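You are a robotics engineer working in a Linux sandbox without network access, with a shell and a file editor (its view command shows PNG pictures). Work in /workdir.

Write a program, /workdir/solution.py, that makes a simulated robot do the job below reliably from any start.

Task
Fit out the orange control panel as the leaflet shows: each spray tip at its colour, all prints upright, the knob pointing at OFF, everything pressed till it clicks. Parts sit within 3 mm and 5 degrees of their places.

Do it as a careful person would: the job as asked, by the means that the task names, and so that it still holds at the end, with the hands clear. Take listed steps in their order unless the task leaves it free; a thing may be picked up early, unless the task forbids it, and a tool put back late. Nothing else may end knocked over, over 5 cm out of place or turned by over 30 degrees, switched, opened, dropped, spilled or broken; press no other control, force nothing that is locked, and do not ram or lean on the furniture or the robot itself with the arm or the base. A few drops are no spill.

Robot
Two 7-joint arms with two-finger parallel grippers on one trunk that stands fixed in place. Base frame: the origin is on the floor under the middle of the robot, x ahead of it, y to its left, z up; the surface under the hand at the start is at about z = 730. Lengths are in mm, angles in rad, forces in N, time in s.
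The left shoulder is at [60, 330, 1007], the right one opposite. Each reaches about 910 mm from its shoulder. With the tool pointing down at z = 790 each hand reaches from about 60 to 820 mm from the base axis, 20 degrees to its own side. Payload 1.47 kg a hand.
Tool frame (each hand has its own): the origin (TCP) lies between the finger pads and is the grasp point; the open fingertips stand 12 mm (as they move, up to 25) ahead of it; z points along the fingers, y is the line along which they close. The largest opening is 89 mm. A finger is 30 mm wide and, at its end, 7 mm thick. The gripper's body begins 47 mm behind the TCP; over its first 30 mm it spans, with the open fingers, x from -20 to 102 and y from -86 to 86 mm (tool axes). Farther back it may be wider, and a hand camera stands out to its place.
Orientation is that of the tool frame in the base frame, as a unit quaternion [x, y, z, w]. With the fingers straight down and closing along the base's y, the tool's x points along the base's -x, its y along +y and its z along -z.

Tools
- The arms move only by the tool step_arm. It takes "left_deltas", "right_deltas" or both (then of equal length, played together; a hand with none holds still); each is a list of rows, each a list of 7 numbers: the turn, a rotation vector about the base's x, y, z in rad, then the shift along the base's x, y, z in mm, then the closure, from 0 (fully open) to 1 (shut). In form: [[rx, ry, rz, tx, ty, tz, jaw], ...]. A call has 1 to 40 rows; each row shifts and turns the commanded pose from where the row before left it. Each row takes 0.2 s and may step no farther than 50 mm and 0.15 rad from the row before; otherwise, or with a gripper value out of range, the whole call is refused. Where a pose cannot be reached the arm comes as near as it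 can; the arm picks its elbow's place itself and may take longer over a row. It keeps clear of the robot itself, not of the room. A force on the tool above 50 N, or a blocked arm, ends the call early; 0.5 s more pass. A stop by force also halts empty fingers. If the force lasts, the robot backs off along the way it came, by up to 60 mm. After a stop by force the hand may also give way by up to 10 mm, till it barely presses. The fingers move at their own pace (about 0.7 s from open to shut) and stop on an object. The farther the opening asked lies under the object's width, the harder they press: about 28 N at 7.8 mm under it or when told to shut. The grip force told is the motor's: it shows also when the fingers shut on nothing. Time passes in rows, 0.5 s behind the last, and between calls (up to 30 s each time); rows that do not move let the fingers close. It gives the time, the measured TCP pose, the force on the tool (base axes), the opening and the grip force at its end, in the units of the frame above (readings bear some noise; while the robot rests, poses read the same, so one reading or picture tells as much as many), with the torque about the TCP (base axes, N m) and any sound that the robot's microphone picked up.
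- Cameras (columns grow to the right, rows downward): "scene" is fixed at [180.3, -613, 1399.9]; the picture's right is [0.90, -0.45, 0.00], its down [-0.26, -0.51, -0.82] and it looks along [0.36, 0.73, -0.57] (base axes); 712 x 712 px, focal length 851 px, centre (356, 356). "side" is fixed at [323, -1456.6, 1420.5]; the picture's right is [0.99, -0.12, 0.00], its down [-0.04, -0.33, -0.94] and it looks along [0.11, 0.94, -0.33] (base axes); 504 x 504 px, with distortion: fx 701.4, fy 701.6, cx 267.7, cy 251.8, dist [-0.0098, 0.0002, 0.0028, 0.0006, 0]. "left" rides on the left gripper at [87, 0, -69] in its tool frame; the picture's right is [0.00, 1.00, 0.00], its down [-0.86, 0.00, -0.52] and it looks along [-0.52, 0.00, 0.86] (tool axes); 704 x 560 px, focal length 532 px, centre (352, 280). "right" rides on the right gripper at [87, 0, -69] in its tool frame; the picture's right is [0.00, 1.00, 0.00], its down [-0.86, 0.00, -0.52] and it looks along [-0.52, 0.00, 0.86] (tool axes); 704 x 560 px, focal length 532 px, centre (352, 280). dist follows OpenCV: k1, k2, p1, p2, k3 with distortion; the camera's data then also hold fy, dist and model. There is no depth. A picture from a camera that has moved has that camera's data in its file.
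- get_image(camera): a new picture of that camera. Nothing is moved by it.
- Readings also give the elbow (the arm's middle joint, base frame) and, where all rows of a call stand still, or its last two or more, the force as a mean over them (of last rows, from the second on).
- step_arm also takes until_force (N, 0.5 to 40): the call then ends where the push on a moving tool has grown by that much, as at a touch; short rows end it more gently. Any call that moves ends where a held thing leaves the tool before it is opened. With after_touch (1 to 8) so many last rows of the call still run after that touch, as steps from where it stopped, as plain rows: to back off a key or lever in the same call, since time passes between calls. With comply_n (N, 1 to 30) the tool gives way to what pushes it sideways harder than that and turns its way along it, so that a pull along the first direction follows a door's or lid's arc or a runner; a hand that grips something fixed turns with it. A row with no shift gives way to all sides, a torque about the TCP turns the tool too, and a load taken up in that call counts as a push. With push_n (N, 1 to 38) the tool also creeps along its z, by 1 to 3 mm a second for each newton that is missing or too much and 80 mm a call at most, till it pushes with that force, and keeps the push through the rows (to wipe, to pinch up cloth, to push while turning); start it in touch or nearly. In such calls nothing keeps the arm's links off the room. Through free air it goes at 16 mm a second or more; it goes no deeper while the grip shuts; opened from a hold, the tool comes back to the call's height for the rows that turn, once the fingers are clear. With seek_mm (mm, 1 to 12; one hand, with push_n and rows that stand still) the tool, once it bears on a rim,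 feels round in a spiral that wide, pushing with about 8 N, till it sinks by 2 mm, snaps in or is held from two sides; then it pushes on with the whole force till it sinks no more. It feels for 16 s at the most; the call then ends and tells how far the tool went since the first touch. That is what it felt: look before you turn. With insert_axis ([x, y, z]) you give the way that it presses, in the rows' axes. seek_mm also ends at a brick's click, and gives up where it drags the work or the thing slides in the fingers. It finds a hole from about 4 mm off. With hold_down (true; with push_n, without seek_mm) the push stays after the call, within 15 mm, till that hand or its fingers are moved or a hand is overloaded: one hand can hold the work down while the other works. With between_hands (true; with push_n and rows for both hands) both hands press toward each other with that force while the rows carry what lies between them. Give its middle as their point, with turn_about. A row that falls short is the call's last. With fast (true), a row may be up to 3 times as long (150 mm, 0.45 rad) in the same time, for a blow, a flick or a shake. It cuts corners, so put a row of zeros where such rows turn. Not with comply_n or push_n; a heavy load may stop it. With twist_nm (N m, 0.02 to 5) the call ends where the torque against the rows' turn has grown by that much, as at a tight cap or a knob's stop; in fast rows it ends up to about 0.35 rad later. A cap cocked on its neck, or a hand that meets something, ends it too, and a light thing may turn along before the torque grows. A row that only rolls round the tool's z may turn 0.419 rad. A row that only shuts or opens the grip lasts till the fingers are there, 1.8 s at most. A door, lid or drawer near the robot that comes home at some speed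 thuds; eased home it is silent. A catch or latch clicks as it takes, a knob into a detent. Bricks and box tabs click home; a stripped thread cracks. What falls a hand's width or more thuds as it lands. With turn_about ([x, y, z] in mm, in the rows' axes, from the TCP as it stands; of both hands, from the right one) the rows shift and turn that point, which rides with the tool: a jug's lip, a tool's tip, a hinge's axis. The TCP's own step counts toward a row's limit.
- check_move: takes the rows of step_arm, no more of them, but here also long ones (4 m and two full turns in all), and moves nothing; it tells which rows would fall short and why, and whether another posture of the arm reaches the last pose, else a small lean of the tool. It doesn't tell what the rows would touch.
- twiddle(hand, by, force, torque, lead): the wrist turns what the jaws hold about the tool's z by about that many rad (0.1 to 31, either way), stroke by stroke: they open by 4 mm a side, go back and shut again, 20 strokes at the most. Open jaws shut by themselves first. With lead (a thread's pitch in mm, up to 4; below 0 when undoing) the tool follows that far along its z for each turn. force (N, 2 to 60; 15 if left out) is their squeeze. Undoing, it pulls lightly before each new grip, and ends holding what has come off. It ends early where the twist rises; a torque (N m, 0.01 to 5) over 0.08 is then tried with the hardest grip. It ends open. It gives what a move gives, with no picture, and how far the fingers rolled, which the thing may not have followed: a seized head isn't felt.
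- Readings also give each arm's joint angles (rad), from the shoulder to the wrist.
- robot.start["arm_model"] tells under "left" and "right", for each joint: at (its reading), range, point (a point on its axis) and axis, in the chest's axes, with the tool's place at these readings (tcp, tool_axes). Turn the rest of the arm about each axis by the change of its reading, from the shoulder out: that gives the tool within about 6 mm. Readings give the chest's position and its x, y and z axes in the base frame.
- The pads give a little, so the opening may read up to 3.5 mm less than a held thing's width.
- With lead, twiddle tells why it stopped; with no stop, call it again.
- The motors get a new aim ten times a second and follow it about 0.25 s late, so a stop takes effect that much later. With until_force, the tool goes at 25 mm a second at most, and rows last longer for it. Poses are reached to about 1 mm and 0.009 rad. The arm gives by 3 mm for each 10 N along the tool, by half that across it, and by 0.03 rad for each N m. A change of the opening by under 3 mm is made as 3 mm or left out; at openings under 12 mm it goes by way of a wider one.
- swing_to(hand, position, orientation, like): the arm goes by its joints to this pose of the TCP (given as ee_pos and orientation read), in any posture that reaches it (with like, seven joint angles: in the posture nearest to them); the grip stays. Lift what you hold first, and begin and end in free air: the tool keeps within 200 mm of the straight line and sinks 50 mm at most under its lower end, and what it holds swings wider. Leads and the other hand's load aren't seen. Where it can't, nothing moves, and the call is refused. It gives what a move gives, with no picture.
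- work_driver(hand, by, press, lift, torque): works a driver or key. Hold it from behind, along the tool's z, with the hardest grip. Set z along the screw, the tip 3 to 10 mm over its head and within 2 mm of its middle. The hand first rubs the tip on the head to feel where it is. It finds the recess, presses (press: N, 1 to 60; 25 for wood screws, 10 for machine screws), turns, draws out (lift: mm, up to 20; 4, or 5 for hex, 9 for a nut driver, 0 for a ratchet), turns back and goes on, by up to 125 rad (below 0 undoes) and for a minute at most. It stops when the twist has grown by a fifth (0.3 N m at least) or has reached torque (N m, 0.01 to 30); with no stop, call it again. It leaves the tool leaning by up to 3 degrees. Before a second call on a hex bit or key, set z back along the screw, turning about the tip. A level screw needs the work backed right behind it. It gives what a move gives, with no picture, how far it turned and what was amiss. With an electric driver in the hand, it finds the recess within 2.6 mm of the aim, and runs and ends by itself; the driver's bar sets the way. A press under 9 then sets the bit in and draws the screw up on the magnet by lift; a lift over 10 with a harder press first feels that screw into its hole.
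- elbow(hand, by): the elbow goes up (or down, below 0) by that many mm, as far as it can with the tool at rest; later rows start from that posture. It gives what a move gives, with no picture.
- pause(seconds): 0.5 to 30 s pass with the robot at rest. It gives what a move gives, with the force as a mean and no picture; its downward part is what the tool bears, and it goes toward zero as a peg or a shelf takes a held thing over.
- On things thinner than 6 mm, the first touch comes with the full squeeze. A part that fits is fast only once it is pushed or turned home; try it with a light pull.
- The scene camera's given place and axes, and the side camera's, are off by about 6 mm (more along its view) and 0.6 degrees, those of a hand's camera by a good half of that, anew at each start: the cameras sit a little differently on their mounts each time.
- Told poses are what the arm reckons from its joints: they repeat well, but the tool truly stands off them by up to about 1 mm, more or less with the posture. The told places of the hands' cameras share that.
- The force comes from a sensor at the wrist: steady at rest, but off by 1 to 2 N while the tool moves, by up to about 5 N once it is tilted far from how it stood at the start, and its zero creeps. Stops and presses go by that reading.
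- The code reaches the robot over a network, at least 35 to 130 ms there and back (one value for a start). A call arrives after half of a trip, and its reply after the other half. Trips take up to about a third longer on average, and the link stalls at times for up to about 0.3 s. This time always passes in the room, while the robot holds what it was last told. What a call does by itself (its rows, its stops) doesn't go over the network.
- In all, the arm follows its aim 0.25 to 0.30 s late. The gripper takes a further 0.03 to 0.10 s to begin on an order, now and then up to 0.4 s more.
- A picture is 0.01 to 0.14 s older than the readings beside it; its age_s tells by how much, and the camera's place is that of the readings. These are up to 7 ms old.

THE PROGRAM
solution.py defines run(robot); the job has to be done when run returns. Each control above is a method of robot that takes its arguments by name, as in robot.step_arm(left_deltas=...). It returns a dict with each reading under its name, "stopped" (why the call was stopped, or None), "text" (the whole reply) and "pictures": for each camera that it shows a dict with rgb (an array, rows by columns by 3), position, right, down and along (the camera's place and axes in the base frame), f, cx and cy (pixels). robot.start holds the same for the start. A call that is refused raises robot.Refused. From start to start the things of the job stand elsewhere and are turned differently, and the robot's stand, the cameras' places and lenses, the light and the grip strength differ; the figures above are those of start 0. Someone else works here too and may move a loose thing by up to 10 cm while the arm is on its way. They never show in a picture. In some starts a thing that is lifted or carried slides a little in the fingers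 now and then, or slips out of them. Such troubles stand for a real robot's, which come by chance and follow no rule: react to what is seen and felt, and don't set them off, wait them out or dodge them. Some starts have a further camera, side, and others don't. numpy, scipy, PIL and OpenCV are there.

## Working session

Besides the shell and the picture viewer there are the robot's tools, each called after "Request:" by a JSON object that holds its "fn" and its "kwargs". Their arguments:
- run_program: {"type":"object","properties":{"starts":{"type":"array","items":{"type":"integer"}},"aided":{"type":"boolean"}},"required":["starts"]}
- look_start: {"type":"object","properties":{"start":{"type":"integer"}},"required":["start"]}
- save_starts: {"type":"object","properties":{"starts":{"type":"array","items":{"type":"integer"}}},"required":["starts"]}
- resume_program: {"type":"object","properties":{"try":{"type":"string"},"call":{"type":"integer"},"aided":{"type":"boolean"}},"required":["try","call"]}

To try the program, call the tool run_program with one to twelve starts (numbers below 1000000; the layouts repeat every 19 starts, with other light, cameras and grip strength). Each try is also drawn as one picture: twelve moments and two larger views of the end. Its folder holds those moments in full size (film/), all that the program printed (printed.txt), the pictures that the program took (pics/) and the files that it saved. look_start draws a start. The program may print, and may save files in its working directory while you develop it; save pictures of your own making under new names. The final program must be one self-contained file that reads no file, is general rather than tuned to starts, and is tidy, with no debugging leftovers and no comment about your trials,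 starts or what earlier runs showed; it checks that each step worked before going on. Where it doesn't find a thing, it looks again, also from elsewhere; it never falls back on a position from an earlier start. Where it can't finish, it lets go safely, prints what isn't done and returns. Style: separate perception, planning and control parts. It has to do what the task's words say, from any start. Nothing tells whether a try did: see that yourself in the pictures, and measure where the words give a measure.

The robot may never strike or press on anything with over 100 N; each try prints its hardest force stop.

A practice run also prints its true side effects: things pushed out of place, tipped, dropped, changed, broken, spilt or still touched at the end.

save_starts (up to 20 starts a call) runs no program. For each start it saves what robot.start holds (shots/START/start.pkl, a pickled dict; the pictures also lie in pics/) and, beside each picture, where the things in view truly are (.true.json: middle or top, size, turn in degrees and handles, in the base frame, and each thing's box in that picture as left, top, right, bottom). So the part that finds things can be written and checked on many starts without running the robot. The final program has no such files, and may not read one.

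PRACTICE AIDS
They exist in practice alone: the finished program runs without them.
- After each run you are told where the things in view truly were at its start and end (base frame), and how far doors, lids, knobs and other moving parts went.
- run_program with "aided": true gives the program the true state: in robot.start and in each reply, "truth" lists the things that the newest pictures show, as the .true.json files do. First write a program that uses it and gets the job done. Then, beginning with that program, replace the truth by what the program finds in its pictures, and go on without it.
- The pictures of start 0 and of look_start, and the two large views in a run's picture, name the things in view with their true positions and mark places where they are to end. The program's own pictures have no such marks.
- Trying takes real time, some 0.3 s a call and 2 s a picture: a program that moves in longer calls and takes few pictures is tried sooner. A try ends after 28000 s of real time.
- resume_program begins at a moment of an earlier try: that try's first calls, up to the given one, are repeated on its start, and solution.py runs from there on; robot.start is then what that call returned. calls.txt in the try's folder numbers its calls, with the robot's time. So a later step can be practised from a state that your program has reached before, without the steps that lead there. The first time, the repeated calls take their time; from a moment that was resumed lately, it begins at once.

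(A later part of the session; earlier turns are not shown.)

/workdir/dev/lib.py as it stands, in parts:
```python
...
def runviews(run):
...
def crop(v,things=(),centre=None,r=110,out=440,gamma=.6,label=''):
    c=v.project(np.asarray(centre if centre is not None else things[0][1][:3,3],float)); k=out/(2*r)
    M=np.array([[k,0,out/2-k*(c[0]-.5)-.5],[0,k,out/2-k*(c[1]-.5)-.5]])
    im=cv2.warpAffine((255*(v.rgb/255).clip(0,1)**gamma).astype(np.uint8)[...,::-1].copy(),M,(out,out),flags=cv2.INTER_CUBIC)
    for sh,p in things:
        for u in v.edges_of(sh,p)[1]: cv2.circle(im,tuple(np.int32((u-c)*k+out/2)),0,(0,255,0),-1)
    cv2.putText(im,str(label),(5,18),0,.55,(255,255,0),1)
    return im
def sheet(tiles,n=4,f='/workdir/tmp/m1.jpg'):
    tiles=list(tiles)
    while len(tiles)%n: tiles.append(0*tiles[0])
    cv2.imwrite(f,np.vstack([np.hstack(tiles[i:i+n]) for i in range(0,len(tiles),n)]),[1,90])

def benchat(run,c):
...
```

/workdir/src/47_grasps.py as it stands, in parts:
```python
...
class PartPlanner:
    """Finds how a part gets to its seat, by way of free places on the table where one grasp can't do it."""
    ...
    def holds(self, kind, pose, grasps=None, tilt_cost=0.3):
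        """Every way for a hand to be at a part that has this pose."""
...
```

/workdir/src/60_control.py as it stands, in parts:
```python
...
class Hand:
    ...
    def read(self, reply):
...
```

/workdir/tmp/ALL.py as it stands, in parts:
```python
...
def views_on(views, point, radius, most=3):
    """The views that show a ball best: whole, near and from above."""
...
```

```bash
cd /workdir; cat src/35_prints.py src/36_close.py src/38_bench.py src/70_scout.py
```

```text
def fit_print(kind, pose, view):
    """The pose, turned about its axis and slid across it so that the part's print lies on the picture's.

    Returns it with how well they match, from 0 to 1.
    """
    step, spare = 0.25, 10
    half = int(max(np.linalg.norm(np.vstack(mark), axis=1).max() for mark in kind.marks) / step) + 8

    def detail(image, size):
        return cv2.GaussianBlur(image, (0, 0), size / step) - cv2.GaussianBlur(image, (0, 0), 3 * size / step)

    line = np.arange(-half - spare, half + spare + 1) * step
    pixels = view.project(carry(pose, np.stack(np.meshgrid(line, line, [kind.shape.face]), -1)[:, :, 0]))
    light = np.log(sample(view.rgb, pixels)[..., 1] + 25) * kind.ink
    drawings = [np.zeros((2 * half + 1,) * 2, np.uint8) for _ in kind.marks]
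    for drawing, mark in zip(drawings, kind.marks):
        for corners in mark:
            cv2.fillPoly(drawing, [np.int32(np.round(16 * (corners / step + half)))], 1, shift=4)

    def matches(angles, size):
        picture = np.tanh(detail(light, size) / 0.08) * np.float32(view.shows(pixels))
        templates = [np.tanh(detail(np.float32(drawing), size) / 0.25) for drawing in drawings]
        for angle in angles:
            warp = cv2.getRotationMatrix2D((half, half), -np.degrees(angle), 1)
            maps = [cv2.matchTemplate(picture, cv2.warpAffine(t, warp, t.shape) / np.abs(t).sum(), cv2.TM_CCORR)
                    for t in templates]
            slip = np.mean([cv2.minMaxLoc(response)[3] for response in maps], 0) - spare
            yield np.mean([response.max() for response in maps]), angle, *(slip * step)

    if not kind.shape.head.is_round:
        match, angle, _, _ = max(matches((0, np.pi), 0.35))
        return pose @ turn(z=angle), match
    rough = max(matches(np.radians(np.arange(0, 360, 3)), 0.6))[1]
    fine = np.array(list(matches(rough + np.radians(np.arange(-8, 8.1, 0.4)), 0.3)))
    weights = (fine[:, 0] - np.percentile(fine[:, 0], 70)).clip(1e-9)
    _, angle, x, y = weights @ fine / weights.sum()
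    return pose @ shift(x, y) @ turn(z=angle), fine[:, 0].max()


def read_labels(panel, views):
    """The colour of the label at each tip's hole."""
    shares = np.zeros((len(LABELS), len(TIP_COLOURS)))
    for row, label in zip(shares, LABELS):
        points = carry(panel, np.array([*label, 0]) + grid_of(3, 1) * (4, 0.8, 0))
        for view in views_on(views, points.mean(0), 20):
            pixels = view.project(points)
            row += [sample(view.colours[COLOURS.index(name)], pixels[None]).mean() for name in TIP_COLOURS]
    return [TIP_COLOURS[k] for k in linear_sum_assignment(shares, maximize=True)[1]]


class Clutter:
    """Whatever else stands on the bench: the space through which no view shows the bare table."""

    LAYERS = np.arange(2.0, 100.0, 4.0)
    TALLEST = 70.0

    def __init__(self, views, known, open_table):
        bare, other = (np.zeros((len(self.LAYERS), *open_table.shape), np.uint8) for _ in range(2))
        for view in views:
            pixels = view.project(MAP_POINTS)
            seen = view.without(known, margin=6).shows(pixels) & open_table
            table, tape = (sample(view.colours[COLOURS.index(name)], pixels) > 100 for name in ("table", "yellow"))
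            is_bare = (table & (np.abs(sample(view.lightness, pixels)) < 0.22)) | ndimage.binary_dilation(tape)
            is_bare = ndimage.binary_opening(is_bare | ~seen, iterations=2, border_value=1)
            eye = view.pose[:3, 3]
            for layer, height in enumerate(self.LAYERS[self.LAYERS < self.TALLEST]):
                shrink = 1 - height / (eye[2] - TABLE_Z)
                warp = np.c_[shrink * np.eye(2), (1 - shrink) * (eye - MAP_POINTS[0, 0])[1::-1] / MAP_STEP]
                for votes, where in ((bare, seen & is_bare), (other, seen & ~is_bare)):
                    votes[layer] += cv2.warpAffine(np.uint8(where), warp, where.shape[::-1], flags=cv2.INTER_NEAREST)
        filled = np.logical_and.accumulate(other > 4 * bare, 0)
        filled &= ndimage.binary_opening(filled[3], np.ones((3, 3)))
        filled |= ndimage.binary_closing(filled, np.ones((1, 9, 9)))
        filled[0, 0, 0] = True
        self.gaps = np.float32(ndimage.distance_transform_edt(~filled, (4.0, MAP_STEP, MAP_STEP))) - 1

    def distance(self, points):
        cells = (points - MAP_POINTS[0, 0] - (0, 0, self.LAYERS[0])) / (MAP_STEP, MAP_STEP, 4.0)
        return ndimage.map_coordinates(self.gaps, np.moveaxis(cells, -1, 0)[[2, 0, 1]], order=1, mode="nearest")




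LEGIBLE = 0.15


def with_print_read(kind, pose, view):
    """The pose with the turn that the part's print shows; None if glare or shadow hides that."""
    if not kind.has_print or pose[2, 2] < 0.8:
        return None
    read, match = fit_print(kind, pose, view)
    return read if match > LEGIBLE else None


def find_panel(bench, view, held=()):
    """The panel's pose in a close view that has it about where it was, and how well the picture bears that out."""
    view = view.without([*held, *[(part.kind.shape, part.pose) for part in bench.loose]])
    panel, shifts = Assembly(bench.fitted_panel()), grid_of(12, 0.6)
    merit = edge_likeness(panel, bench.panel, view, shifts) * (1 - 0.015 * np.linalg.norm(shifts, axis=1))
    fit = fit_edges(panel, moved(bench.panel, shifts[merit.argmax()]), [view], (3, 3, 0.2, 0.001, 0.001, 0.015),
                    (7, 5, 3, 2, 1.5))
    return fit.pose, fit.support * (fit.count > 60)


def sight_closely(part, view):
    """A closer sighting of a part near its last known pose, with its print read."""
    kind, doubt = part.kind, 0.3

    def sight(guesses, reach):
        return Sighting(kind, *best_fit(kind.shape, guesses, [view], reach, ON_TABLE, doubt))

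    seen = sight([part.pose], 8)
    if seen.score < 0.4:
        turned = [nudged(part.pose, np.r_[0, 0, 0, yaw * UP]) for yaw in np.radians(np.arange(0, 360, 15))]
        seen = better_of(seen, sight(turned, 30))
    if (read := with_print_read(kind, seen.pose, view)) is not None:
        seen = sight([read], 0)
    seen = sight_leaning(seen, [view], doubt)
    if (read := with_print_read(kind, seen.pose, view)) is not None:
        seen.pose[:3, :3] = read[:3, :3]
    elif kind.shape.head.is_round:
        seen.pose[:3, :3] = swing_onto(part.pose[:3, 2], seen.pose[:3, 2]) @ part.pose[:3, :3]
    return seen


def sight_neighbours(bench, part, view):
    """Bring up to date what lies close to a part, since the fingers have to pass it."""
    for other in bench.loose:
        if other is not part and gap_xy(other.pose, part.pose) < 80:
            seen = sight_at(other.kind, [other.pose], [view], 3, doubt=0.3)
            other.pose = seen.pose if seen and seen.score > 0.45 else other.pose
    if bench.rack is not None and gap_xy(bench.rack, part.pose) < 160:
        bare = view.without([(other.kind.shape, other.pose) for other in bench.loose])
        fit = fit_edges(RACK, bench.rack, [bare], (1, 1, 0.3, 0.001, 0.001, 0.01))
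        bench.rack = fit.pose if fit.support > 0.5 and fit.count > 100 else bench.rack


@dataclass
class Load:
    """A part in the fingers: its pose in the tool frame, and the direction there that was up as it was taken."""
    kind: Kind
    pose: np.ndarray
    up: np.ndarray


def sight_in_hand(load, view):
    """The part's pose in the tool frame, and its support. It may have slid along the pads from where it was."""
    kind, pose, closing = load.kind, view.tool @ load.pose, view.tool[:3, 1]
    aside = unit(np.cross(closing, view.tool[:3, :3] @ load.up))
    axes = np.stack([aside, closing, np.cross(aside, closing)], 1)
    shape = Squashed(kind.shape, (view.opening + 0.3) / kind.shape.head.width[0]) if kind.is_soft else kind.shape
    spin = 0.1 if kind is KNOB else 0.01
    fit = fit_edges(shape, pose, [view], (1.5, 0.3, 0.4, 0.005, 0.02, spin), (6, 4, 3, 2, 1.5), axes)

    def surprise(twist):
        way = np.linalg.norm(twist[:3]) + 15 * abs(twist[3:] @ closing)
        return min(0.025 * way ** 2, 0.12 + 0.004 * way)

    sight = unit(pose[:3, 3] - view.pose[:3, 3])
    slides = np.outer(np.arange(-12, 12.1, 0.3), unit(np.cross(closing, sight)))
    guesses = [nudged(pose, np.r_[depth * sight, pitch * closing])
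               for depth in range(-6, 13, 3) for pitch in np.arange(-0.45, 0.46, 0.09)]
    merits = np.array([edge_likeness(shape, guess, view, slides) for guess in guesses])
    slid = max((fit_edges(shape, moved(guesses[k], slides[merits[k].argmax()]), [view],
                          (3, 0.3, 3, 0.02, 0.1, spin), (6, 4, 3, 2, 1.5), axes)
                for k in np.argsort(-merits.max(1))[:4]), key=lambda other: other.support)
    fit = max(fit, slid, key=lambda other: other.support - surprise(twist_between(pose, other.pose)))
    if kind.shape.head.is_round and (read := with_print_read(kind, fit.pose, view)) is not None:
        fit.pose[:3, :3] = read[:3, :3]
    return inverse(view.tool) @ fit.pose, fit.support


def sight_seated(bench, seat, view):
    """A sighting of the part that has just been put into the seat, with its print read."""
    kind, guess = seat.kind, bench.panel @ seat.local @ shift(z=1.5)
    seen = Sighting(kind, *best_fit(kind.shape, [guess], [view], 1, (1, 1, 1, 0.02, 0.02, 0.05), doubt=0.5))
    if (read := with_print_read(kind, seen.pose, view)) is not None:
        seen.pose[:3, :3] = read[:3, :3]
    return seen


@dataclass(eq=False)
class Seat:
    """A part's place on the panel: its pose there, whether it was brought there, is in, and has clicked."""
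    kind: Kind
    local: np.ndarray
    tried: bool = False
    filled: bool = False
    home: bool = False

    def __str__(self):
        return f"the {self.kind.name} at ({self.local[0, 3]:.0f}, {self.local[1, 3]:.0f}) on the panel"


def leaflet_steps(label_colours):
    """The seats, in the leaflet's steps."""
    def seats(*kinds):
        return [Seat(kind, shift(*SEATS[kind.name])) for kind in kinds]
    return [[Seat(GROMMET, shift(*hole)) for hole in TIP_HOLES], seats(METER, GAUGE), seats(ROCKER, INDICATOR), seats(KNOB),
            [Seat(TIPS[colour], shift(*hole, GROMMET.shape.high)) for colour, hole in zip(label_colours, TIP_HOLES)]]


@dataclass
class Bench:
    """What is known of the bench, with the sightings and the tool's poses that have led to setbacks."""
    room: object
    panel: np.ndarray = None
    rack: np.ndarray = None
    clutter: Clutter = None
    loose: list = field(default_factory=list)
    steps: list = field(default_factory=list)
    false_leads: list = field(default_factory=list)
    bad_holds: list = field(default_factory=list)

    @property
    def seats(self):
        return [seat for step in self.steps for seat in step]

    def fitted_panel(self, but=None):
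        """The panel with what is on it, as (shape, pose in its frame)."""
        pieces = [(seat.kind.shape, seat.local) for seat in self.seats if seat.filled and seat is not but]
        bare_shaft = not any(shape is KNOB.shape for shape, _ in pieces)
        return [(PANEL, np.eye(4)), *pieces] + [(SHAFT, shift(*SEATS["knob"]))] * bare_shaft

    def things(self, but=None):
        """Everything known but one part or seat, as (shape, pose)."""
        things = [(shape, self.panel @ local) for shape, local in self.fitted_panel(but)]
        things += [(RACK, self.rack)] * (self.rack is not None)
        return things + [(part.kind.shape, part.pose) for part in self.loose if part is not but]

    def solids(self, but=None):
        return [solid for thing in self.things(but) for solid in solids_of(*thing)]

    def missing(self):
        """The kinds of which fewer lie about than seats are empty."""
        return [kind for kind in KINDS if sum(part.kind is kind for part in self.loose)
                < sum(seat.kind is kind and not seat.filled for seat in self.seats)]

    def open_table(self):
        return (self.room.distance(MAP_POINTS) > 8) & (MAP_POINTS[..., 0] > 255)

    def bare(self, level):
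        """Where on the map nothing known stands at this height over the table."""
        points = MAP_POINTS + (level + 2) * UP
        gaps = [solid.distance(points) for solid in self.solids()]
        return np.min(gaps, 0) > 3

    def adopt(self, sightings, least):
        """Take the best sightings for the missing parts. Those far off, or where a close look failed, count less."""
        def merit(seen):
            failures = sum(lead.kind is seen.kind and lead.overlaps(seen) for lead in self.false_leads)
            far_off = self.panel[1, 3] - seen.pose[1, 3] > 380
            return seen.score * 0.5 ** (failures + far_off)

        for seen in sorted(filter(None, sightings), key=merit, reverse=True):
            if merit(seen) > least and seen.kind in self.missing() and not any(map(seen.overlaps, self.loose)):
                self.loose.append(seen)


def find_in_seat(bench, seat, views):
    """A sighting of the seat's part if it has stuck on its way in."""
    kind, home = seat.kind, bench.panel @ seat.local
    leans = [(0, 0), *circle(0, 0, 0.15)[::12], *circle(0, 0, 0.33)[::8]]
    guesses = [home @ shift(z=height) @ turn(*lean) for height in np.arange(1, kind.entry + 2, 2) for lean in leans]
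    return sight_at(kind, guesses, views, 6, LEANING)


def find_parts(bench, views, least):
    """Bring the bench's loose parts up to date: confirm the known ones, then look for those that are missing."""
    again = [(part, sight_at(part.kind, [part.pose], views, 4)) for part in bench.loose]
    bench.loose = [part for part, seen in again if seen is None or seen.score > 0.2]
    table = bench.open_table() & bench.bare(10)
    sightings = [seen for kind in bench.missing() for seen in find_lying(kind, views, table)]
    if bench.rack is not None:
        for kind, hole in itertools.product(set(bench.missing()) & set(TIPS.values()), RACK_HOLES):
            sightings.append(sight_at(kind, [bench.rack @ shift(*hole, -RACK_DEPTH) @ kind.standing], views, 3))
    bench.adopt(sightings, 0.35)

    on_panel = ~bench.bare(PANEL_HEIGHT - 5) & bench.bare(PANEL_HEIGHT)
    for kind in bench.missing():
        sightings += [find_in_seat(bench, seat, views) for seat in bench.seats
                      if seat.kind is kind and seat.tried and not seat.filled]
        sightings += find_fallen(kind, views, table & bench.bare(10), "table", 0.0)
        sightings += find_fallen(kind, views, on_panel, "orange", PANEL_HEIGHT)
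    bench.adopt(sightings, least)
    bench.loose = [sight_leaning(part, views) if part.score < 0.45 else part for part in bench.loose]


class Scout:
    """Takes the hand cameras round the bench and keeps what is known of it up to date."""

    YAWS = {"right": (0, 0.4, 0.8, 1.2), "left": (0, 0.9, -0.9, 1.3, -1.3)}
    FIRST_SWEEP = (370, 550, 730), {"right": (-170, 30), "left": (230, 400)}
    OTHER_SWEEP = (300, 460, 640, 800), {"right": (-310, -90), "left": (120, 310, 470)}
    SIDES = ((0, 0.45, 290), (1.57, 0.35, 290), (-1.57, 0.6, 290), (2.6, 0.5, 260), (-2.6, 0.75, 260))

    def __init__(self, hands, bench):
        self.hands, self.bench = hands, bench

    def view_of(self, hand, target, distance, slants, yaws):
        """A picture of the target from the first of the given directions that the hand can take, or None."""
        poses = viewing_poses(target, distance, slants, yaws)
        postures, found = hand.planner.postures(poses)
        outline = spread(poses, hand.planner.HAND)
        found &= (self.bench.room.distance(outline).min(1) > 25) & (outline[..., 2].min(1) > TABLE_Z + 100)
        for k in np.flatnonzero(found):
            if hand.has_way_to(postures[k]):
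                hand.swing(poses[k], postures[k])
                return hand.look()
        return None

    def views_round(self, hand, target, sides=SIDES):
        """Pictures of the target from several sides, each given as (yaw, slant, distance)."""
        hand.take_over()
        hand.set_opening(FULL_OPENING)
        views = [self.view_of(hand, target, distance, slant + 0.15 * np.arange(4), yaw + np.array([0, 0.4, -0.4]))
                 for yaw, slant, distance in sides]
        return list(filter(None, views))

    def sweep(self, xs, rows):
        """Pictures of the whole bench from above."""
        views = []
        for name, hand in sorted(self.hands.items(), key=lambda entry: (entry[1].is_parked, entry[0] == "left")):
            hand.take_over()
            hand.set_opening(FULL_OPENING)
            targets = [(x, y, TABLE_Z + 10) for k, y in enumerate(rows[name]) for x in xs[::(-1) ** k]]
            own = [self.view_of(hand, target, 340, (0, 0.2, 0.4, 0.55, 0.7), self.YAWS[name]) for target in targets]
            own = list(filter(None, own))
            if own and not hand.camera.tint.any():
                learn_tint(hand.camera, own)
            views += own
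        return views

    def place_panel(self, views):
        pose, score = find_slab(PANEL, views)
        note('slab', score, pose[:3, 3], np.degrees(heading(pose)))
        if score < 0.3:
            raise Setback("the panel wasn't found")
        self.bench.panel = pose

    def panel_fits(self, views):
        """The views that show the panel well, each as (view, fit)."""
        shape, freedom = Assembly(self.bench.fitted_panel()), (5, 5, 5, 0.01, 0.01, 0.02)
        fits = [fit_edges(shape, best_fit(PANEL, [self.bench.panel], [view], 10, freedom)[0], [view], freedom)
                for view in views]
        note('fits', [(round(fit.support, 2), fit.count) for fit in fits])
        sightings = [(view, fit) for view, fit in zip(views, fits) if fit.support > 0.5 and fit.count > 300]
        if len(sightings) < 2:
            raise Setback("the panel isn't where it was")
        return sightings

    def calibrate(self, hand):
        """Learn where the hand's camera truly sits, by viewing the panel from several sides. Returns the views."""
        views = self.views_round(hand, self.bench.panel[:3, 3])
        for _ in range(2):
            hand.camera.mount, self.bench.panel = calibrate_mount(self.panel_fits(views), self.bench.panel)
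        return views

    def survey(self):
        """The first look at everything."""
        bench = self.bench
        views = self.sweep(*self.FIRST_SWEEP)
        bench.room.wall_y = find_wall(views) or np.inf
        bench.room.leaflets = find_leaflets(views) or bench.room.leaflets
        self.place_panel(views)
        close = [view for name in ("left", "right") for view in self.calibrate(self.hands[name])]
        rack, score = find_slab(RACK, views)
        bench.rack = rack if score > 0.25 else None
        bench.steps = leaflet_steps(read_labels(bench.panel, close))
        self.take_stock(views + close)

    def look_again(self, hand):
        """Look at the place under the hand, where something went wrong, and then at everything."""
        spot = np.r_[hand.pose[:2, 3], TABLE_Z + 10]
        views = self.views_round(hand, spot, self.SIDES[:3]) + self.sweep(*self.FIRST_SWEEP)
        self.place_panel(views)
        views += self.views_round(self.hands["left"], self.bench.panel[:3, 3])
        self.take_stock(views)

    def take_stock(self, views):
        """Find the loose parts and the clutter; look from elsewhere if a part is missing."""
        bench = self.bench
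        find_parts(bench, views, least=0.28)
        if bench.missing():
            views = views + self.sweep(*self.OTHER_SWEEP)
            find_parts(bench, views, least=0.12)
        note('stock', [(p.kind.name, round(p.score, 2), p.middle.round().tolist()) for p in bench.loose], [k.name for k in bench.missing()])
        bench.clutter = Clutter(views, bench.things(), bench.open_table())
```

```bash
cd /workdir; cat dev/lib.py dev/notes.py dev/edit.py; ls runs/024_start24 runs/024_start28; grep -n -E "SETBACK|==|STOPPED|refused|stock|slab" runs/024_start28/notes.txt | cut -c1-420
```

```text
import pickle,sys,glob,time,os,json
_src=''.join(open(f).read() for f in sorted(glob.glob('/workdir/src/*.py')))
exec(compile(_src,'ALL','exec'))
open('/workdir/tmp/ALL.py','w').write(_src)
np.set_printoptions(precision=2,suppress=True,linewidth=170)
def middle_of(x): return x.middle
def rundir(s):
    return sorted(d for d in glob.glob(f'/workdir/runs/0*_start{s}') if os.path.exists(d+'/log.pkl') and int(d.split('/')[-1][:3])>=8)[0]
def loadlog(s): return pickle.load(open(rundir(s)+'/log.pkl','rb'))
def told(pic):
    return frame(Rotation.from_matrix(np.array([pic['right'],pic['down'],pic['along']]).T).as_matrix(),pic['position'])
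def tr(D,name): return [t for t in D['truth'] if name in t['name']]
def kind_of(t):
    for k in KINDS:
        if all(w in t['name'] for w in k.name.split()) and t['name']!='control panel': return k
def mounts(): return pickle.load(open('/workdir/tmp/mounts.pkl','rb'))
def loadviews(s,tags=('survey',),calibrated=True):
    D=loadlog(s); cams={h:Camera() for h in ('left','right')}
    if calibrated:
        C=mounts()
        for h in cams: cams[h].mount=C[s,h][0]
    V=[View(l['pic'],l['pose'],l['opening'],cams[l['hand']]) for l in D['log'] if l['tag'] in tags]
    for c in cams.values(): learn_tint(c,[v for v in V if v.camera is c])
    return D,V,cams
def show(m): return np.ascontiguousarray(m[::-1,::-1])
KN={k.name:k for k in KINDS}
def loadbench(s):
    f=f'/workdir/tmp/bench{s}.pkl'
    P,R,wall,leaf,S=pickle.load(open(f'/workdir/tmp/scene{s}.pkl','rb'))
    TR=pickle.load(open('/workdir/tmp/truth.pkl','rb'))
    b=Bench(Room(wall,leaf),P,R)
    for n,p in TR[s][1:]:
        c=[Sighting(KN[n],q,sc) for m,q,sc in S if m==n and np.linalg.norm(middle_of(Sighting(KN[n],q,0))-middle_of(Sighting(KN[n],p,0)))<7]
        x=c[0] if c else Sighting(KN[n],p,0)
        if KN[n].has_print: x.pose=p
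        b.loose.append(x)
    b.clutter=Clutter.__new__(Clutter)
    if not os.path.exists(f):
        D,V,cams=loadviews(s,('survey','panel'))
        pickle.dump(np.float16(Clutter(V,b.things(),(b.room.distance(MAP_POINTS)>8)&(MAP_POINTS[...,0]>250)).gaps),open(f,'wb'))
    b.clutter.gaps=np.float32(pickle.load(open(f,'rb')))
    st=pickle.load(open(f'/workdir/shots/{s}/start.pkl','rb'))
    arms={h:ArmPlanner(Kinematics(st['arm_model'][h],np.array(st['chest position'],float)),b.room) for h in ('left','right')}
    for a,o in (('left','right'),('right','left')): arms[a].parked_arm=arms[o].outline(arms[o].rest_posture)
    return b,arms
def pitch_of(g):
    z=g.pose[:3,2]
    if g.is_rough: return 'E%d'%round(np.degrees(np.arccos(abs(g.pose[2,1]))))
    return int(round(np.degrees(np.arctan2(g.pose[2,0],-g.pose[2,2]))))
def runviews(run):
    d=glob.glob(f'/workdir/runs/{run}*')[0]; out={}
    files={int(os.path.basename(f).split('_')[0]):f for f in glob.glob(d+'/pics/*.png') if not os.path.basename(f).startswith('000')}
    f=open(d+'/views.pkl','rb'); recs=[]
    while True:
        try: recs.append(pickle.load(f))
        except EOFError: break
    loads={}
    for (c,h,tool,op,mount,tint,*ld),k in zip(recs,sorted(files)):
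        out[c]=(files[k],tool,op,Camera(mount,tint)); loads[c]=Load(KN[ld[0][0]],*ld[0][1:]) if ld and ld[0] else None
    def get(c):
        f,tool,op,cam=out[c]; j=json.load(open(f[:-4]+'.json')); j['rgb']=cv2.imread(f)[:,:,::-1].copy()
        return View(j,tool,op,cam)
    get.calls=sorted(out); get.dir=d; get.loads=loads
    return get
def state(run,c):
    d=glob.glob(f'/workdir/runs/{run}*')[0]
    cs=sorted(int(os.path.basename(f)[5:-4]) for f in glob.glob(d+'/state*.pkl')); return pickle.load(open(d+'/state%d.pkl'%max(x for x in cs if x<=c),'rb'))
def crop(v,things=(),centre=None,r=110,out=440,gamma=.6,label=''):
    c=v.project(np.asarray(centre if centre is not None else things[0][1][:3,3],float)); k=out/(2*r)
    M=np.array([[k,0,out/2-k*(c[0]-.5)-.5],[0,k,out/2-k*(c[1]-.5)-.5]])
    im=cv2.warpAffine((255*(v.rgb/255).clip(0,1)**gamma).astype(np.uint8)[...,::-1].copy(),M,(out,out),flags=cv2.INTER_CUBIC)
    for sh,p in things:
        for u in v.edges_of(sh,p)[1]: cv2.circle(im,tuple(np.int32((u-c)*k+out/2)),0,(0,255,0),-1)
    cv2.putText(im,str(label),(5,18),0,.55,(255,255,0),1)
    return im
def sheet(tiles,n=4,f='/workdir/tmp/m1.jpg'):
    tiles=list(tiles)
    while len(tiles)%n: tiles.append(0*tiles[0])
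    cv2.imwrite(f,np.vstack([np.hstack(tiles[i:i+n]) for i in range(0,len(tiles),n)]),[1,90])

def benchat(run,c):
    S=state(run,c); d=glob.glob(f'/workdir/runs/{run}*')[0]; b=Bench(Room(S['wall'],S['leaf']),S['panel'],S['rack'])
    b.loose=[Sighting(KN[n],p,s) for n,p,s in S['loose']]; b.steps=leaflet_steps([n.split()[0] for n,_,_ in S['seats'][-5:]])
    for s,(n,f,h) in zip(b.seats,S['seats']): s.filled,s.home=f,h
    b.clutter=Clutter.__new__(Clutter); b.clutter.gaps=np.float32(np.load(d+'/clutter.npz')['g'])
    st=pickle.load(open('/workdir/shots/%d/start.pkl'%(int(d.split('start')[-1])%19),'rb'))
    arms={h:ArmPlanner(Kinematics(st['arm_model'][h],np.array(st['chest position'],float)),b.room) for h in ('left','right')}
    for a,o in (('left','right'),('right','left')): arms[a].parked_arm=arms[o].outline(arms[o].rest_posture)
    return b,arms
def dots(im,v,shape,pose,cc,r,col=(0,255,0)):
    out=im.shape[0]
    for u in v.edges_of(shape,pose)[1]: cv2.circle(im,tuple(np.int32((u-cc)*out/(2*r)+out/2)),1,col,-1)
def inhand(get,c,r=130,out=480,pose=None):
    v=get(c); L=get.loads[c]; k=L.kind
    if pose is None: pose=sight_in_hand(L,v)[0]
    p=v.tool@pose; im=crop(v,[],p[:3,3],r=r,out=out,label=c); sh=Squashed(k.shape,(v.opening+.3)/k.shape.head.width[0]) if k.is_soft else k.shape
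    dots(im,v,sh,p,v.project(p[:3,3]),r); return im

import pickle as _pk
def _fmt(x):
    if isinstance(x,np.ndarray):
        if x.shape==(6,): return '[%.1f %.1f %.1f|%.1f %.1f %.1f]'%(*x[:3],*np.degrees(x[3:]))
        return '['+' '.join('%.1f'%v for v in x.ravel())+']'
    if isinstance(x,(float,np.floating)): return '%.2f'%x
    return str(x).replace('np.float64','')
_calls=[0]; _out=open('notes.txt','w')
def note(*a): _out.write('%d '%_calls[0]+' '.join(map(_fmt,a))+'\n'); _out.flush()
def pitch_of(g):
    if g.is_rough: return 'E%d'%round(np.degrees(np.arccos(abs(g.pose[2,1]))))
    return int(round(np.degrees(np.arctan2(g.pose[2,0],-g.pose[2,2]))))
class _Counting:
    def __init__(s,r): s._r=r
    def __getattr__(s,n):
        f=getattr(s._r,n)
        if n in('start','Refused'): return f
        def g(**k):
            _calls[0]+=1; r=f(**k)
            if r.get('heard'): note('HEARD',r['heard'])
            if r.get('stopped') and 'as was asked' not in r['stopped']: note('STOPPED',r['stopped'][:200])
            return r
        return g
_run=run
def run(robot):
    import traceback
    try: _run(_Counting(robot))
    except Exception: note(traceback.format_exc()[-900:]); print('CRASH')

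import os as _os
_KN={k.name:k for k in KINDS}
def _save(job):
    b=job.bench
    np.savez_compressed('clutter.npz',g=np.float16(np.minimum(b.clutter.gaps,101)))
    _pk.dump(dict(wall=b.room.wall_y,leaf=b.room.leaflets,panel=b.panel,rack=b.rack,loose=[(p.kind.name,p.pose,p.score) for p in b.loose],
      seats=[(s.kind.name,s.filled,s.home) for s in b.seats],cams={n:(h.camera.mount,h.camera.tint,h.closure) for n,h in job.hands.items()}),open('state%d.pkl'%_calls[0],'wb'))
_nm=Job.next_move
def _next(self,*a): _save(self); return _nm(self,*a)
Job.next_move=_next
def _resume(d,c,state=None,patch=None):
    work=Job.work
    def do(job):
        S=_pk.load(open(f'/workdir/runs/{d}/state{state or c}.pkl','rb')); b=job.bench; _calls[0]=c
        b.room.wall_y,b.room.leaflets,b.panel,b.rack=S['wall'],S['leaf'],S['panel'],S['rack']
        b.loose=[Sighting(_KN[n],p,s) for n,p,s in S['loose']]
        b.steps=leaflet_steps([n.split()[0] for n,_,_ in S['seats'][-5:]])
        for s,(n,f,h) in zip(b.seats,S['seats']): s.filled,s.home=f,h
        for n,h in job.hands.items(): h.camera.mount,h.camera.tint,h.closure=S['cams'][n]
        b.clutter=Clutter.__new__(Clutter); b.clutter.gaps=np.float32(np.load(f'/workdir/runs/{d}/clutter.npz')['g'])
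        if patch: patch(job)
        work(job)
    Job.work=do
_look=Hand.look
def _look2(self):
    v=_look(self); open('views.pkl','ab').write(_pk.dumps((_calls[0],self.name,v.tool,v.opening,self.camera.mount.copy(),self.camera.tint.copy(),self.load and (self.load.kind.name,self.load.pose,self.load.up)))); return v
Hand.look=_look2

def sub(f,a,b,n=1):
    s=open(f).read(); assert s.count(a)>=1,(f,a); open(f,'w').write(s.replace(a,b) if n==0 else s.replace(a,b,n))
def between(f,a,b,new):
    s=open(f).read(); i=s.index(a); j=s.index(b,i) if b else len(s); open(f,'w').write(s[:i]+new+s[j:])
runs/024_start24:
calls.txt
clutter.npz
film
film.png
notes.txt
pics
printed.txt
solution.py
state111.pkl
state164.pkl
state219.pkl
state276.pkl
state326.pkl
state379.pkl
state384.pkl
state524.pkl
state530.pkl
state558.pkl
state564.pkl
state57.pkl
views.pkl

runs/024_start28:
calls.txt
clutter.npz
film
film.png
notes.txt
pics
printed.txt
solution.py
state1026.pkl
state1092.pkl
state1158.pkl
state117.pkl
state1224.pkl
state1290.pkl
state1356.pkl
state1422.pkl
state1488.pkl
state174.pkl
state245.pkl
state301.pkl
state358.pkl
state412.pkl
state465.pkl
state470.pkl
state522.pkl
state527.pkl
state571.pkl
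state598.pkl
state654.pkl
state66.pkl
state705.pkl
state757.pkl
state807.pkl
state834.pkl
state885.pkl
state913.pkl
state964.pkl
views.pkl
1:41 slab 0.82 [661.8 130.8 759.8] -86.28
6:66 stock [('grommet', 0.81, [520.0, -11.0, 739.0]), ('grommet', 0.79, [534.0, 111.0, 738.0]), ('gauge', 0.79, [421.0, -67.0, 744.0]), ('grommet', 0.71, [687.0, 326.0, 738.0]), ('grommet', 0.7, [529.0, 317.0, 737.0]), ('grommet', 0.69, [772.0, 258.0, 738.0]), ('meter', 0.64, [435.0, 69.0, 742.0]), ('knob', 0.59, [525.0, 228.0, 740.0]), ('rocker', 0.58, [434.0, 265.0, 744.0]), ('indicator', 0.53, [375.0, 302.0, 741.0
7:66 == grommet [520.2 -10.9 738.2] [('left', 0, (1.2))]
27:117 == grommet [533.6 110.6 737.5] [('left', 0, (1.2))]
45:174 == grommet [528.9 316.6 736.8] [('left', 0, (1.4))]
48:181 SETBACK the grommet isn't where it was
49:228 slab 0.81 [666.1 128.9 763.4] -86.88
50:245 stock [('gauge', 0.79, [421.0, -67.0, 744.0]), ('grommet', 0.71, [687.0, 326.0, 738.0]), ('grommet', 0.69, [772.0, 258.0, 738.0]), ('meter', 0.64, [435.0, 69.0, 742.0]), ('knob', 0.59, [525.0, 228.0, 740.0]), ('rocker', 0.58, [434.0, 265.0, 744.0]), ('indicator', 0.53, [375.0, 302.0, 741.0]), ('yellow tip', 0.52, [415.0, 2.0, 741.0]), ('red tip', 0.49, [683.0, -117.0, 742.0]), ('white tip', 0.46, [590.0, -123.
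51:245 == grommet [687.2 326.1 737.2] [('left', 0, (1.4))]
69:301 == grommet [772.3 258.0 737.8] [('left', 12, (1.4))]
89:358 == grommet [487.0 393.0 737.0] [('left', -12, (1.6))]
108:412 == meter [435.2 69.3 745.8] [('left', 0, (1.2))]
129:465 == gauge [421.3 -67.5 746.3] [('left', 0, (1.2))]
131:470 == gauge [421.1 -66.4 746.0] [('left', 0, (1.2))]
151:522 == rocker [434.3 264.7 746.7] [('left', 12, (1.4))]
153:527 == rocker [434.2 264.1 746.6] [('left', 12, (1.4))]
171:571 == indicator [374.5 302.2 741.5] [('left', 55, (2.2)), ('left', 0, (1.2))]
177:598 == indicator [424.8 84.3 741.8] [('left', 0, (1.2))]
194:654 == knob [525.1 227.8 731.0] [('left', 0, (1.1))]
213:705 == yellow tip [413.0 2.8 741.0] [('right', 55, (2.3))]
232:757 == white tip [589.7 -123.8 741.6] [('right', 48, (2.4))]
244:793 STOPPED stopped in row 3 (right hand): it sank and bears again, or is held from two sides; the commanded pose is now the measured one
252:807 == red tip [682.8 -117.4 741.7] [('right', 'E0', (2.3)), ('left', -35, (2.3))]
257:834 == red tip [425.0 55.2 741.0] [('left', -35, (2.3))]
272:872 STOPPED stopped in row 3 (left hand): it sank and bears again, or is held from two sides; the commanded pose is now the measured one
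279:885 == black tip [632.4 -116.6 741.1] [('right', 'E22', (2.4)), ('right', -35, (2.2))]
284:913 == black tip [335.2 55.4 741.0] [('right', -35, (2.2))]
303:964 SETBACK no part can be brought to the green tip at (0, 40) on the panel
304:1010 slab 0.64 [672.9 134.1 763.5] -87.79
305:1026 stock [('green tip', 0.43, [780.0, -11.0, 741.0])] []
306:1026 SETBACK no part can be brought to the green tip at (0, 40) on the panel
307:1075 slab 0.63 [672.7 133.1 763.9] -88.07
308:1092 stock [('green tip', 0.43, [780.0, -11.0, 741.0])] []
309:1092 SETBACK no part can be brought to the green tip at (0, 40) on the panel
310:1141 slab 0.62 [672.9 133.2 764.0] -87.99
311:1158 stock [('green tip', 0.43, [780.0, -11.0, 741.0])] []
312:1158 SETBACK no part can be brought to the green tip at (0, 40) on the panel
313:1207 slab 0.63 [672.9 133.3 763.9] -87.96
314:1224 stock [('green tip', 0.43, [780.0, -11.0, 741.0])] []
315:1224 SETBACK no part can be brought to the green tip at (0, 40) on the panel
316:1273 slab 0.62 [672.5 133.2 763.9] -88.01
317:1290 stock [('green tip', 0.43, [780.0, -11.0, 741.0])] []
318:1290 SETBACK no part can be brought to the green tip at (0, 40) on the panel
319:1339 slab 0.63 [672.6 133.1 763.9] -88.03
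320:1356 stock [('green tip', 0.43, [780.0, -11.0, 741.0])] []
321:1356 SETBACK no part can be brought to the green tip at (0, 40) on the panel
322:1405 slab 0.62 [672.7 133.1 763.8] -87.99
323:1422 stock [('green tip', 0.43, [780.0, -11.0, 741.0])] []
324:1422 SETBACK no part can be brought to the green tip at (0, 40) on the panel
325:1471 slab 0.62 [673.1 133.4 763.9] -88.07
326:1488 stock [('green tip', 0.43, [780.0, -11.0, 741.0])] []
327:1488 SETBACK no part can be brought to the green tip at (0, 40) on the panel
```

```bash
cd /workdir; cat > tmp/f1.py <<'E'
exec(open('/workdir/dev/lib.py').read())
g=runviews('024_start28')
b,arms=benchat('024_start28',1026)
p=b.loose[0]; print(p.pose, b.panel, b.rack, b.room)
vs=[g(c) for c in g.calls if 964<c<1026]
vs=views_on(vs,p.middle,60,4)
sheet([crop(v,[(p.kind.shape,p.pose)],r=150,out=480) for v in vs],n=2)
for c in (66,):
    b0,_=benchat('024_start28',c); print(b0.panel); 
    for q in b0.loose:
        if q.kind.name=='green tip': print(q.pose); print(len(PartPlanner(arms,b0,q).holds(q.kind,q.pose)))
print(len(PartPlanner(arms,b,p).holds(p.kind,p.pose)))
E
python3 tmp/f1.py; grep -n panel runs/024_start28/notes.txt | awk '{print $1,$3,$4,$5,$6,$9}' | tr '\n' ';' | cut -c1-3500
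```

```text
[[ -0.     0.09  -1.   779.74]
 [ -0.    -1.    -0.09 -11.29]
 [ -1.     0.     0.   740.95]
 [  0.     0.     0.     1.  ]] [[  0.04   1.     0.   672.92]
 [ -1.     0.04  -0.   134.07]
 [ -0.    -0.     1.   763.51]
 [  0.     0.     0.     1.  ]] [[  1.    -0.    -0.   634.54]
 [  0.     1.    -0.   -85.09]
 [  0.     0.     1.   745.45]
 [  0.     0.     0.     1.  ]] Room(wall_y=np.float64(496.0), leaflets=[array([[  1.  ,  -0.04,   0.  , 824.  ],
       [  0.04,   1.  ,   0.  , 114.  ],
       [  0.  ,   0.  ,   1.  , 730.  ],
       [  0.  ,   0.  ,   0.  ,   1.  ]]), array([[   1.,    0.,    0.,  838.],
       [   0.,    1.,    0., -378.],
       [   0.,    0.,    1.,  730.],
       [   0.,    0.,    0.,    1.]])])
[[  0.06   1.     0.   663.14]
 [ -1.     0.06   0.   128.51]
 [  0.    -0.     1.   764.08]
 [  0.     0.     0.     1.  ]]
[[ -0.     0.09  -1.   779.74]
 [ -0.    -1.    -0.09 -11.29]
 [ -1.     0.     0.   740.95]
 [  0.     0.     0.     1.  ]]
2
0
12:88 0.84 [0.2 -0.1 0.0|0.0 ;14:91 0.80 [0.0 0.3 -0.0|-0.0 ;16:94 0.79 [0.1 0.1 0.1|0.0 ;20:105 0.71 [0.8 -0.3 -0.1|-0.0 ;32:140 0.79 [0.0 0.3 0.1|-0.1 ;34:143 0.58 [-0.1 0.1 -0.0|-0.0 ;36:146 0.57 [0.3 -0.2 0.4|-0.0 ;39:163 0.78 [-0.1 0.1 -0.5|0.0 ;56:267 0.72 [-0.1 -0.9 0.6|0.0 ;58:270 0.63 [0.0 0.3 1.0|0.2 ;60:273 0.63 [0.0 -0.1 0.1|0.1 ;63:290 0.72 [0.0 0.5 -0.7|-0.1 ;74:323 0.81 [-0.4 -0.6 0.5|0.1 ;76:326 0.69 [0.5 0.1 0.2|-0.0 ;78:329 0.70 [-0.1 -0.1 0.2|-0.0 ;83:348 0.70 [4.6 3.0 -0.7|0.0 ;94:377 0.74 [-0.6 -0.3 0.1|-0.0 ;96:380 0.51 [0.5 0.0 0.1|-0.0 ;98:383 0.48 [0.2 0.1 0.2|-0.0 ;101:400 0.64 [-0.5 0.0 -0.3|0.1 ;113:429 0.67 [0.7 0.8 0.3|-0.0 ;115:432 0.64 [0.2 0.0 0.0|-0.1 ;117:435 0.65 [0.1 -0.4 0.0|-0.1 ;122:454 0.66 [0.3 2.3 -0.2|0.1 ;136:487 0.72 [0.8 -0.3 -0.2|-0.0 ;138:490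 0.60 [0.4 0.1 0.6|0.0 ;140:493 0.58 [0.1 -0.1 0.3|0.0 ;144:511 0.67 [0.3 -0.1 0.1|0.0 ;158:549 0.68 [-1.3 0.1 -0.4|0.0 ;160:552 0.59 [0.4 -0.2 -0.0|-0.0 ;162:555 0.62 [0.0 0.1 0.1|-0.0 ;165:565 0.58 [-0.5 -0.0 -0.2|0.0 ;182:626 0.67 [0.4 0.1 0.1|-0.0 ;184:629 0.59 [0.2 0.0 0.2|0.1 ;186:632 0.60 [-0.1 0.2 0.5|0.1 ;189:649 0.68 [0.0 0.2 0.0|-0.0 ;199:676 0.68 [-0.1 -0.1 -0.6|0.1 ;201:679 0.52 [0.0 0.0 0.5|-0.0 ;203:682 0.49 [0.1 0.0 0.3|-0.0 ;206:699 0.67 [-0.4 0.2 -0.4|0.1 ;218:723 0.70 [-0.4 -0.7 -0.1|-0.0 ;220:726 0.61 [0.6 0.1 -0.4|-0.0 ;222:729 0.59 [-0.1 -0.1 -0.0|-0.0 ;227:747 0.67 [-0.1 -0.9 0.3|-0.1 ;237:776 0.77 [-0.4 0.9 -0.3|0.0 ;239:779 0.72 [-0.1 0.2 -0.0|0.0 ;241:782 0.69 [0.3 -0.2 -0.2|0.1 ;246:800 0.69 [0.6 0.1 0.2|-0.0 ;262:855 0.67 [-0.1 -1.2 0.5|-0.2 ;264:858 0.65 [0.3 0.3 -0.2|-0.1 ;266:861 0.62 [0.4 0.0 0.1|-0.0 ;274:879 0.66 [-0.9 0.8 -0.1|0.1 ;289:936 0.70 [0.5 -0.8 -0.3|0.1 ;291:939 0.64 [0.1 0.5 -0.0|0.0 ;293:942 0.62 [-0.2 -0.2 -0.0|-0.0 ;297:953 0.68 [-1.2 0.6 -0.0|0.0 ;303:964 no part can be the;306:1026 no part can be the;309:1092 no part can be the;312:1158 no part can be the;315:1224 no part can be the;318:1290 no part can be the;321:1356 no part can be the;324:1422 no part can be the;327:1488 no part can be the;
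```

View /workdir/tmp/m1.jpg

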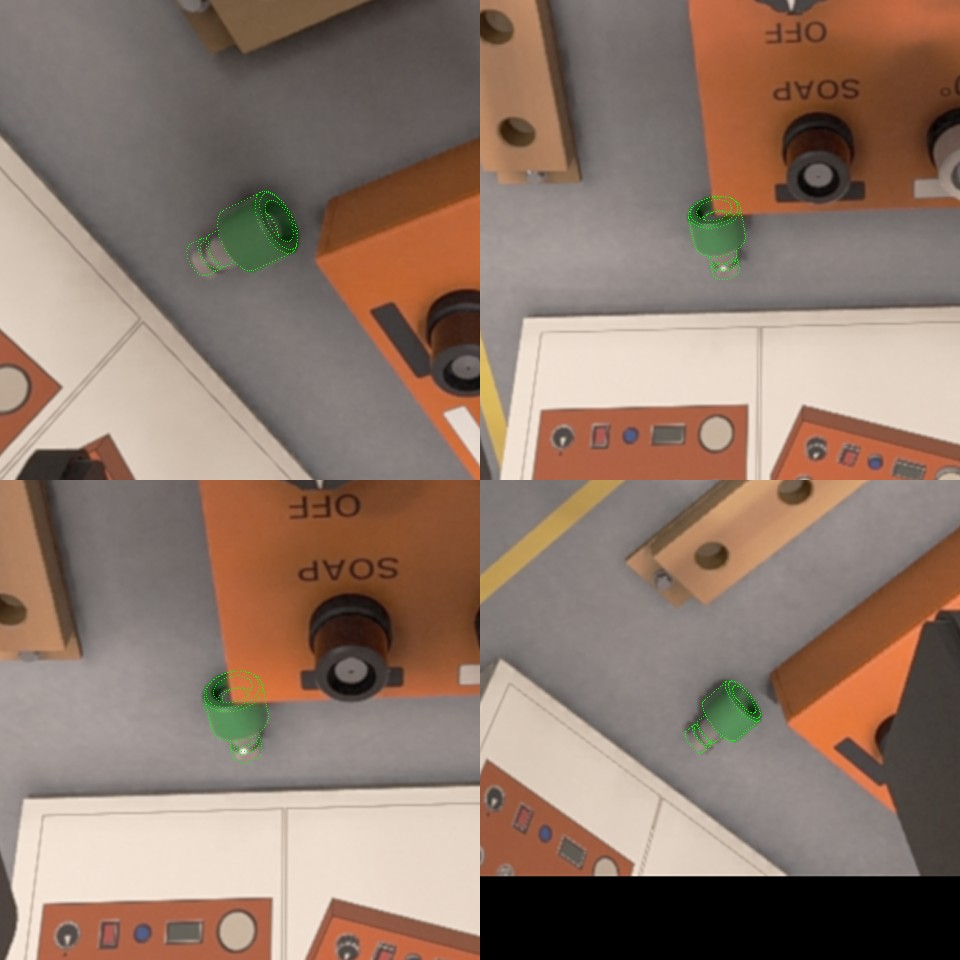

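```bash
cd /workdir; for s in 25 26 27 29; do echo "--- $s"; grep -E "SETBACK|STOPPED|refused|slab" runs/024_start$s/notes.txt | cut -c1-150; done; sed -n 70,88p runs/024_start28/notes.txt | cut -c1-150; grep -B6 -A3 "panel isn't" runs/024_start27/notes.txt | cut -c1-200; tail -12 runs/024_start24/calls.txt | cut -c1-250
```

```text
--- 25
40 slab 0.85 [630.8 125.6 768.3] -90.97
294 refused 3 it found no way there; nothing moved [-0.09  0.13  0.01  2.21 -0.56  0.88 -1.22] [0.34 0.82 0.   1.07 0.44 1.25 1.48]
683 STOPPED stopped in row 3 (left hand): it sank and bears again, or is held from two sides; the commanded pose is now the measured one
803 STOPPED stopped in row 3 (left hand): it sank and bears again, or is held from two sides; the commanded pose is now the measured one
--- 26
41 slab 0.87 [620.5 238.9 763.6] -87.65
280 refused 3 it found no way there; nothing moved [-0.19  0.67 -0.02  1.39 -0.46  1.15 -1.29] [0.17 0.74 0.   1.18 0.41 1.37 1.14]
461 STOPPED stopped in row 3 (left hand): it sank and bears again, or is held from two sides; the commanded pose is now the measured one
663 STOPPED stopped in row 3 (left hand): it sank and bears again, or is held from two sides; the commanded pose is now the measured one
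710 STOPPED stopped in row 3 (left hand): it sank and bears again, or is held from two sides; the commanded pose is now the measured one
780 STOPPED stopped in row 3 (left hand): the force on the tool passed its limit at 50 N (the readings are from after the stop); the commanded pose is
--- 27
40 slab 0.80 [672.4 144.5 768.6] -89.47
108 SETBACK the panel isn't where it was
165 slab 0.83 [673.8 154.7 763.9] -90.19
399 SETBACK the grommet isn't where it was
446 slab 0.74 [678.9 155.7 764.0] -91.42
547 STOPPED stopped in row 3 (left hand): it sank and bears again, or is held from two sides; the commanded pose is now the measured one
919 refused 3 it found no way there; nothing moved [ 0.7   0.45 -0.    1.35  0.    1.34  0.56] [ 0.67  0.84  0.    1.17 -0.58  0.73 -2.08]
--- 29
41 slab 0.82 [593.3 144.6 758.6] -85.22
74 SETBACK the grommet isn't where it was
124 slab 0.81 [590.2 143.4 763.6] -85.00
542 STOPPED stopped in row 3 (left hand): it sank and bears again, or is held from two sides; the commanded pose is now the measured one
778 STOPPED stopped in row 3 (left hand): it sank and bears again, or is held from two sides; the commanded pose is now the measured one
820 refused 3 it found no way there; nothing moved [ 0.6   0.97  0.04  1.08 -0.41  0.55 -2.52] [ 0.48  0.25  0.    2.13 -1.59  0.65  2.15]
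305 seen 0.70 [0.6 -0.5 0.0|0.1 0.1 -0.0]
308 seen 0.59 [-0.1 -0.1 -0.1|-0.0 0.1 0.0]
318 grip 19.20 26 13.10 [0.3 -0.3 0.2] [-0.1 0.2 -0.2|-0.2 -0.2 -0.3]
323 in hand 0.52 [-0.1 -0.1 0.1|0.6 -0.1 0.2] 19.20
323 panel 0.81 [-0.4 -0.6 0.5|0.1 -0.1 -0.1]
326 in hand 0.51 [-0.0 -0.0 -0.0|0.0 -0.0 0.1] 19.20
326 panel 0.69 [0.5 0.1 0.2|-0.0 0.0 -0.0]
329 in hand 0.59 [-0.0 -0.1 -0.0|-0.0 0.0 -0.0] 26.00
329 panel 0.70 [-0.1 -0.1 0.2|-0.0 0.0 -0.0]
338 hover [0.1 -0.8 8.0|0.2 -0.0 0.1]
339 touch [0.5 -0.2 4.8|0.2 -0.0 0.1] [1.2 -0.6 0.0] True
340 push [1.3 -0.4 4.7|0.1 -0.4 0.2] [-0.1 -0.1 5.1]
341 seek [1.3 2.7 1.4|0.7 -0.4 0.6] [1.1 -0.8 7.7]
348 panel 0.70 [4.6 3.0 -0.7|0.0 -0.1 -0.7]
354 top [-0.2 -0.4 1.8|0.2 -0.1 0.1] [0.1 -0.3 0.3]
355    7 [0.6 -0.9 1.5|0.1 -0.5 0.1] [-1.5 0.5 5.4]
356    17 [1.0 -1.0 1.4|-0.2 -1.0 0.1] [-2.0 0.6 12.9]
357 HEARD snap
357    21 [0.6 -1.1 0.6|-0.3 -1.1 0.1] [-2.9 1.1 19.6]
102 touch [0.2 -0.1 4.8|0.1 0.0 -0.4] [1.0 -0.2 0.6] True
103 push [1.1 -0.3 4.3|0.4 -0.4 -0.2] [-1.1 -0.4 5.3]
104 seek [3.3 1.9 4.5|0.5 -0.5 -0.5] [0.1 -0.5 8.3]
105 seek [6.3 4.7 4.6|0.4 -0.3 0.9] [-0.0 -0.5 8.4]
108 in hand 0.71 [-0.4 0.1 -0.2|-0.8 -0.5 0.0] 26.00
108 panel 0.15 [5.6 8.6 0.1|0.0 -0.0 -0.2]
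108 SETBACK the panel isn't where it was
112 in hand 0.79 [-0.1 -0.0 0.1|-0.2 -0.1 0.0] 26.00
114 down [-0.1 0.5 0.6|0.1 -0.2 -0.2] True
165 slab 0.83 [673.8 154.7 763.9] -90.19
582 1024.6 s step_arm
583 1027.8 s swing_to
584 1030.5 s swing_to
585 1031.5 s step_arm
586 1031.7 s get_image
587 1036.7 s step_arm
588 1038.2 s step_arm
589 1055.3 s swing_to
590 1056.4 s step_arm
591 1056.5 s get_image
592 1060.7 s step_arm
593 1062.2 s step_arm
```

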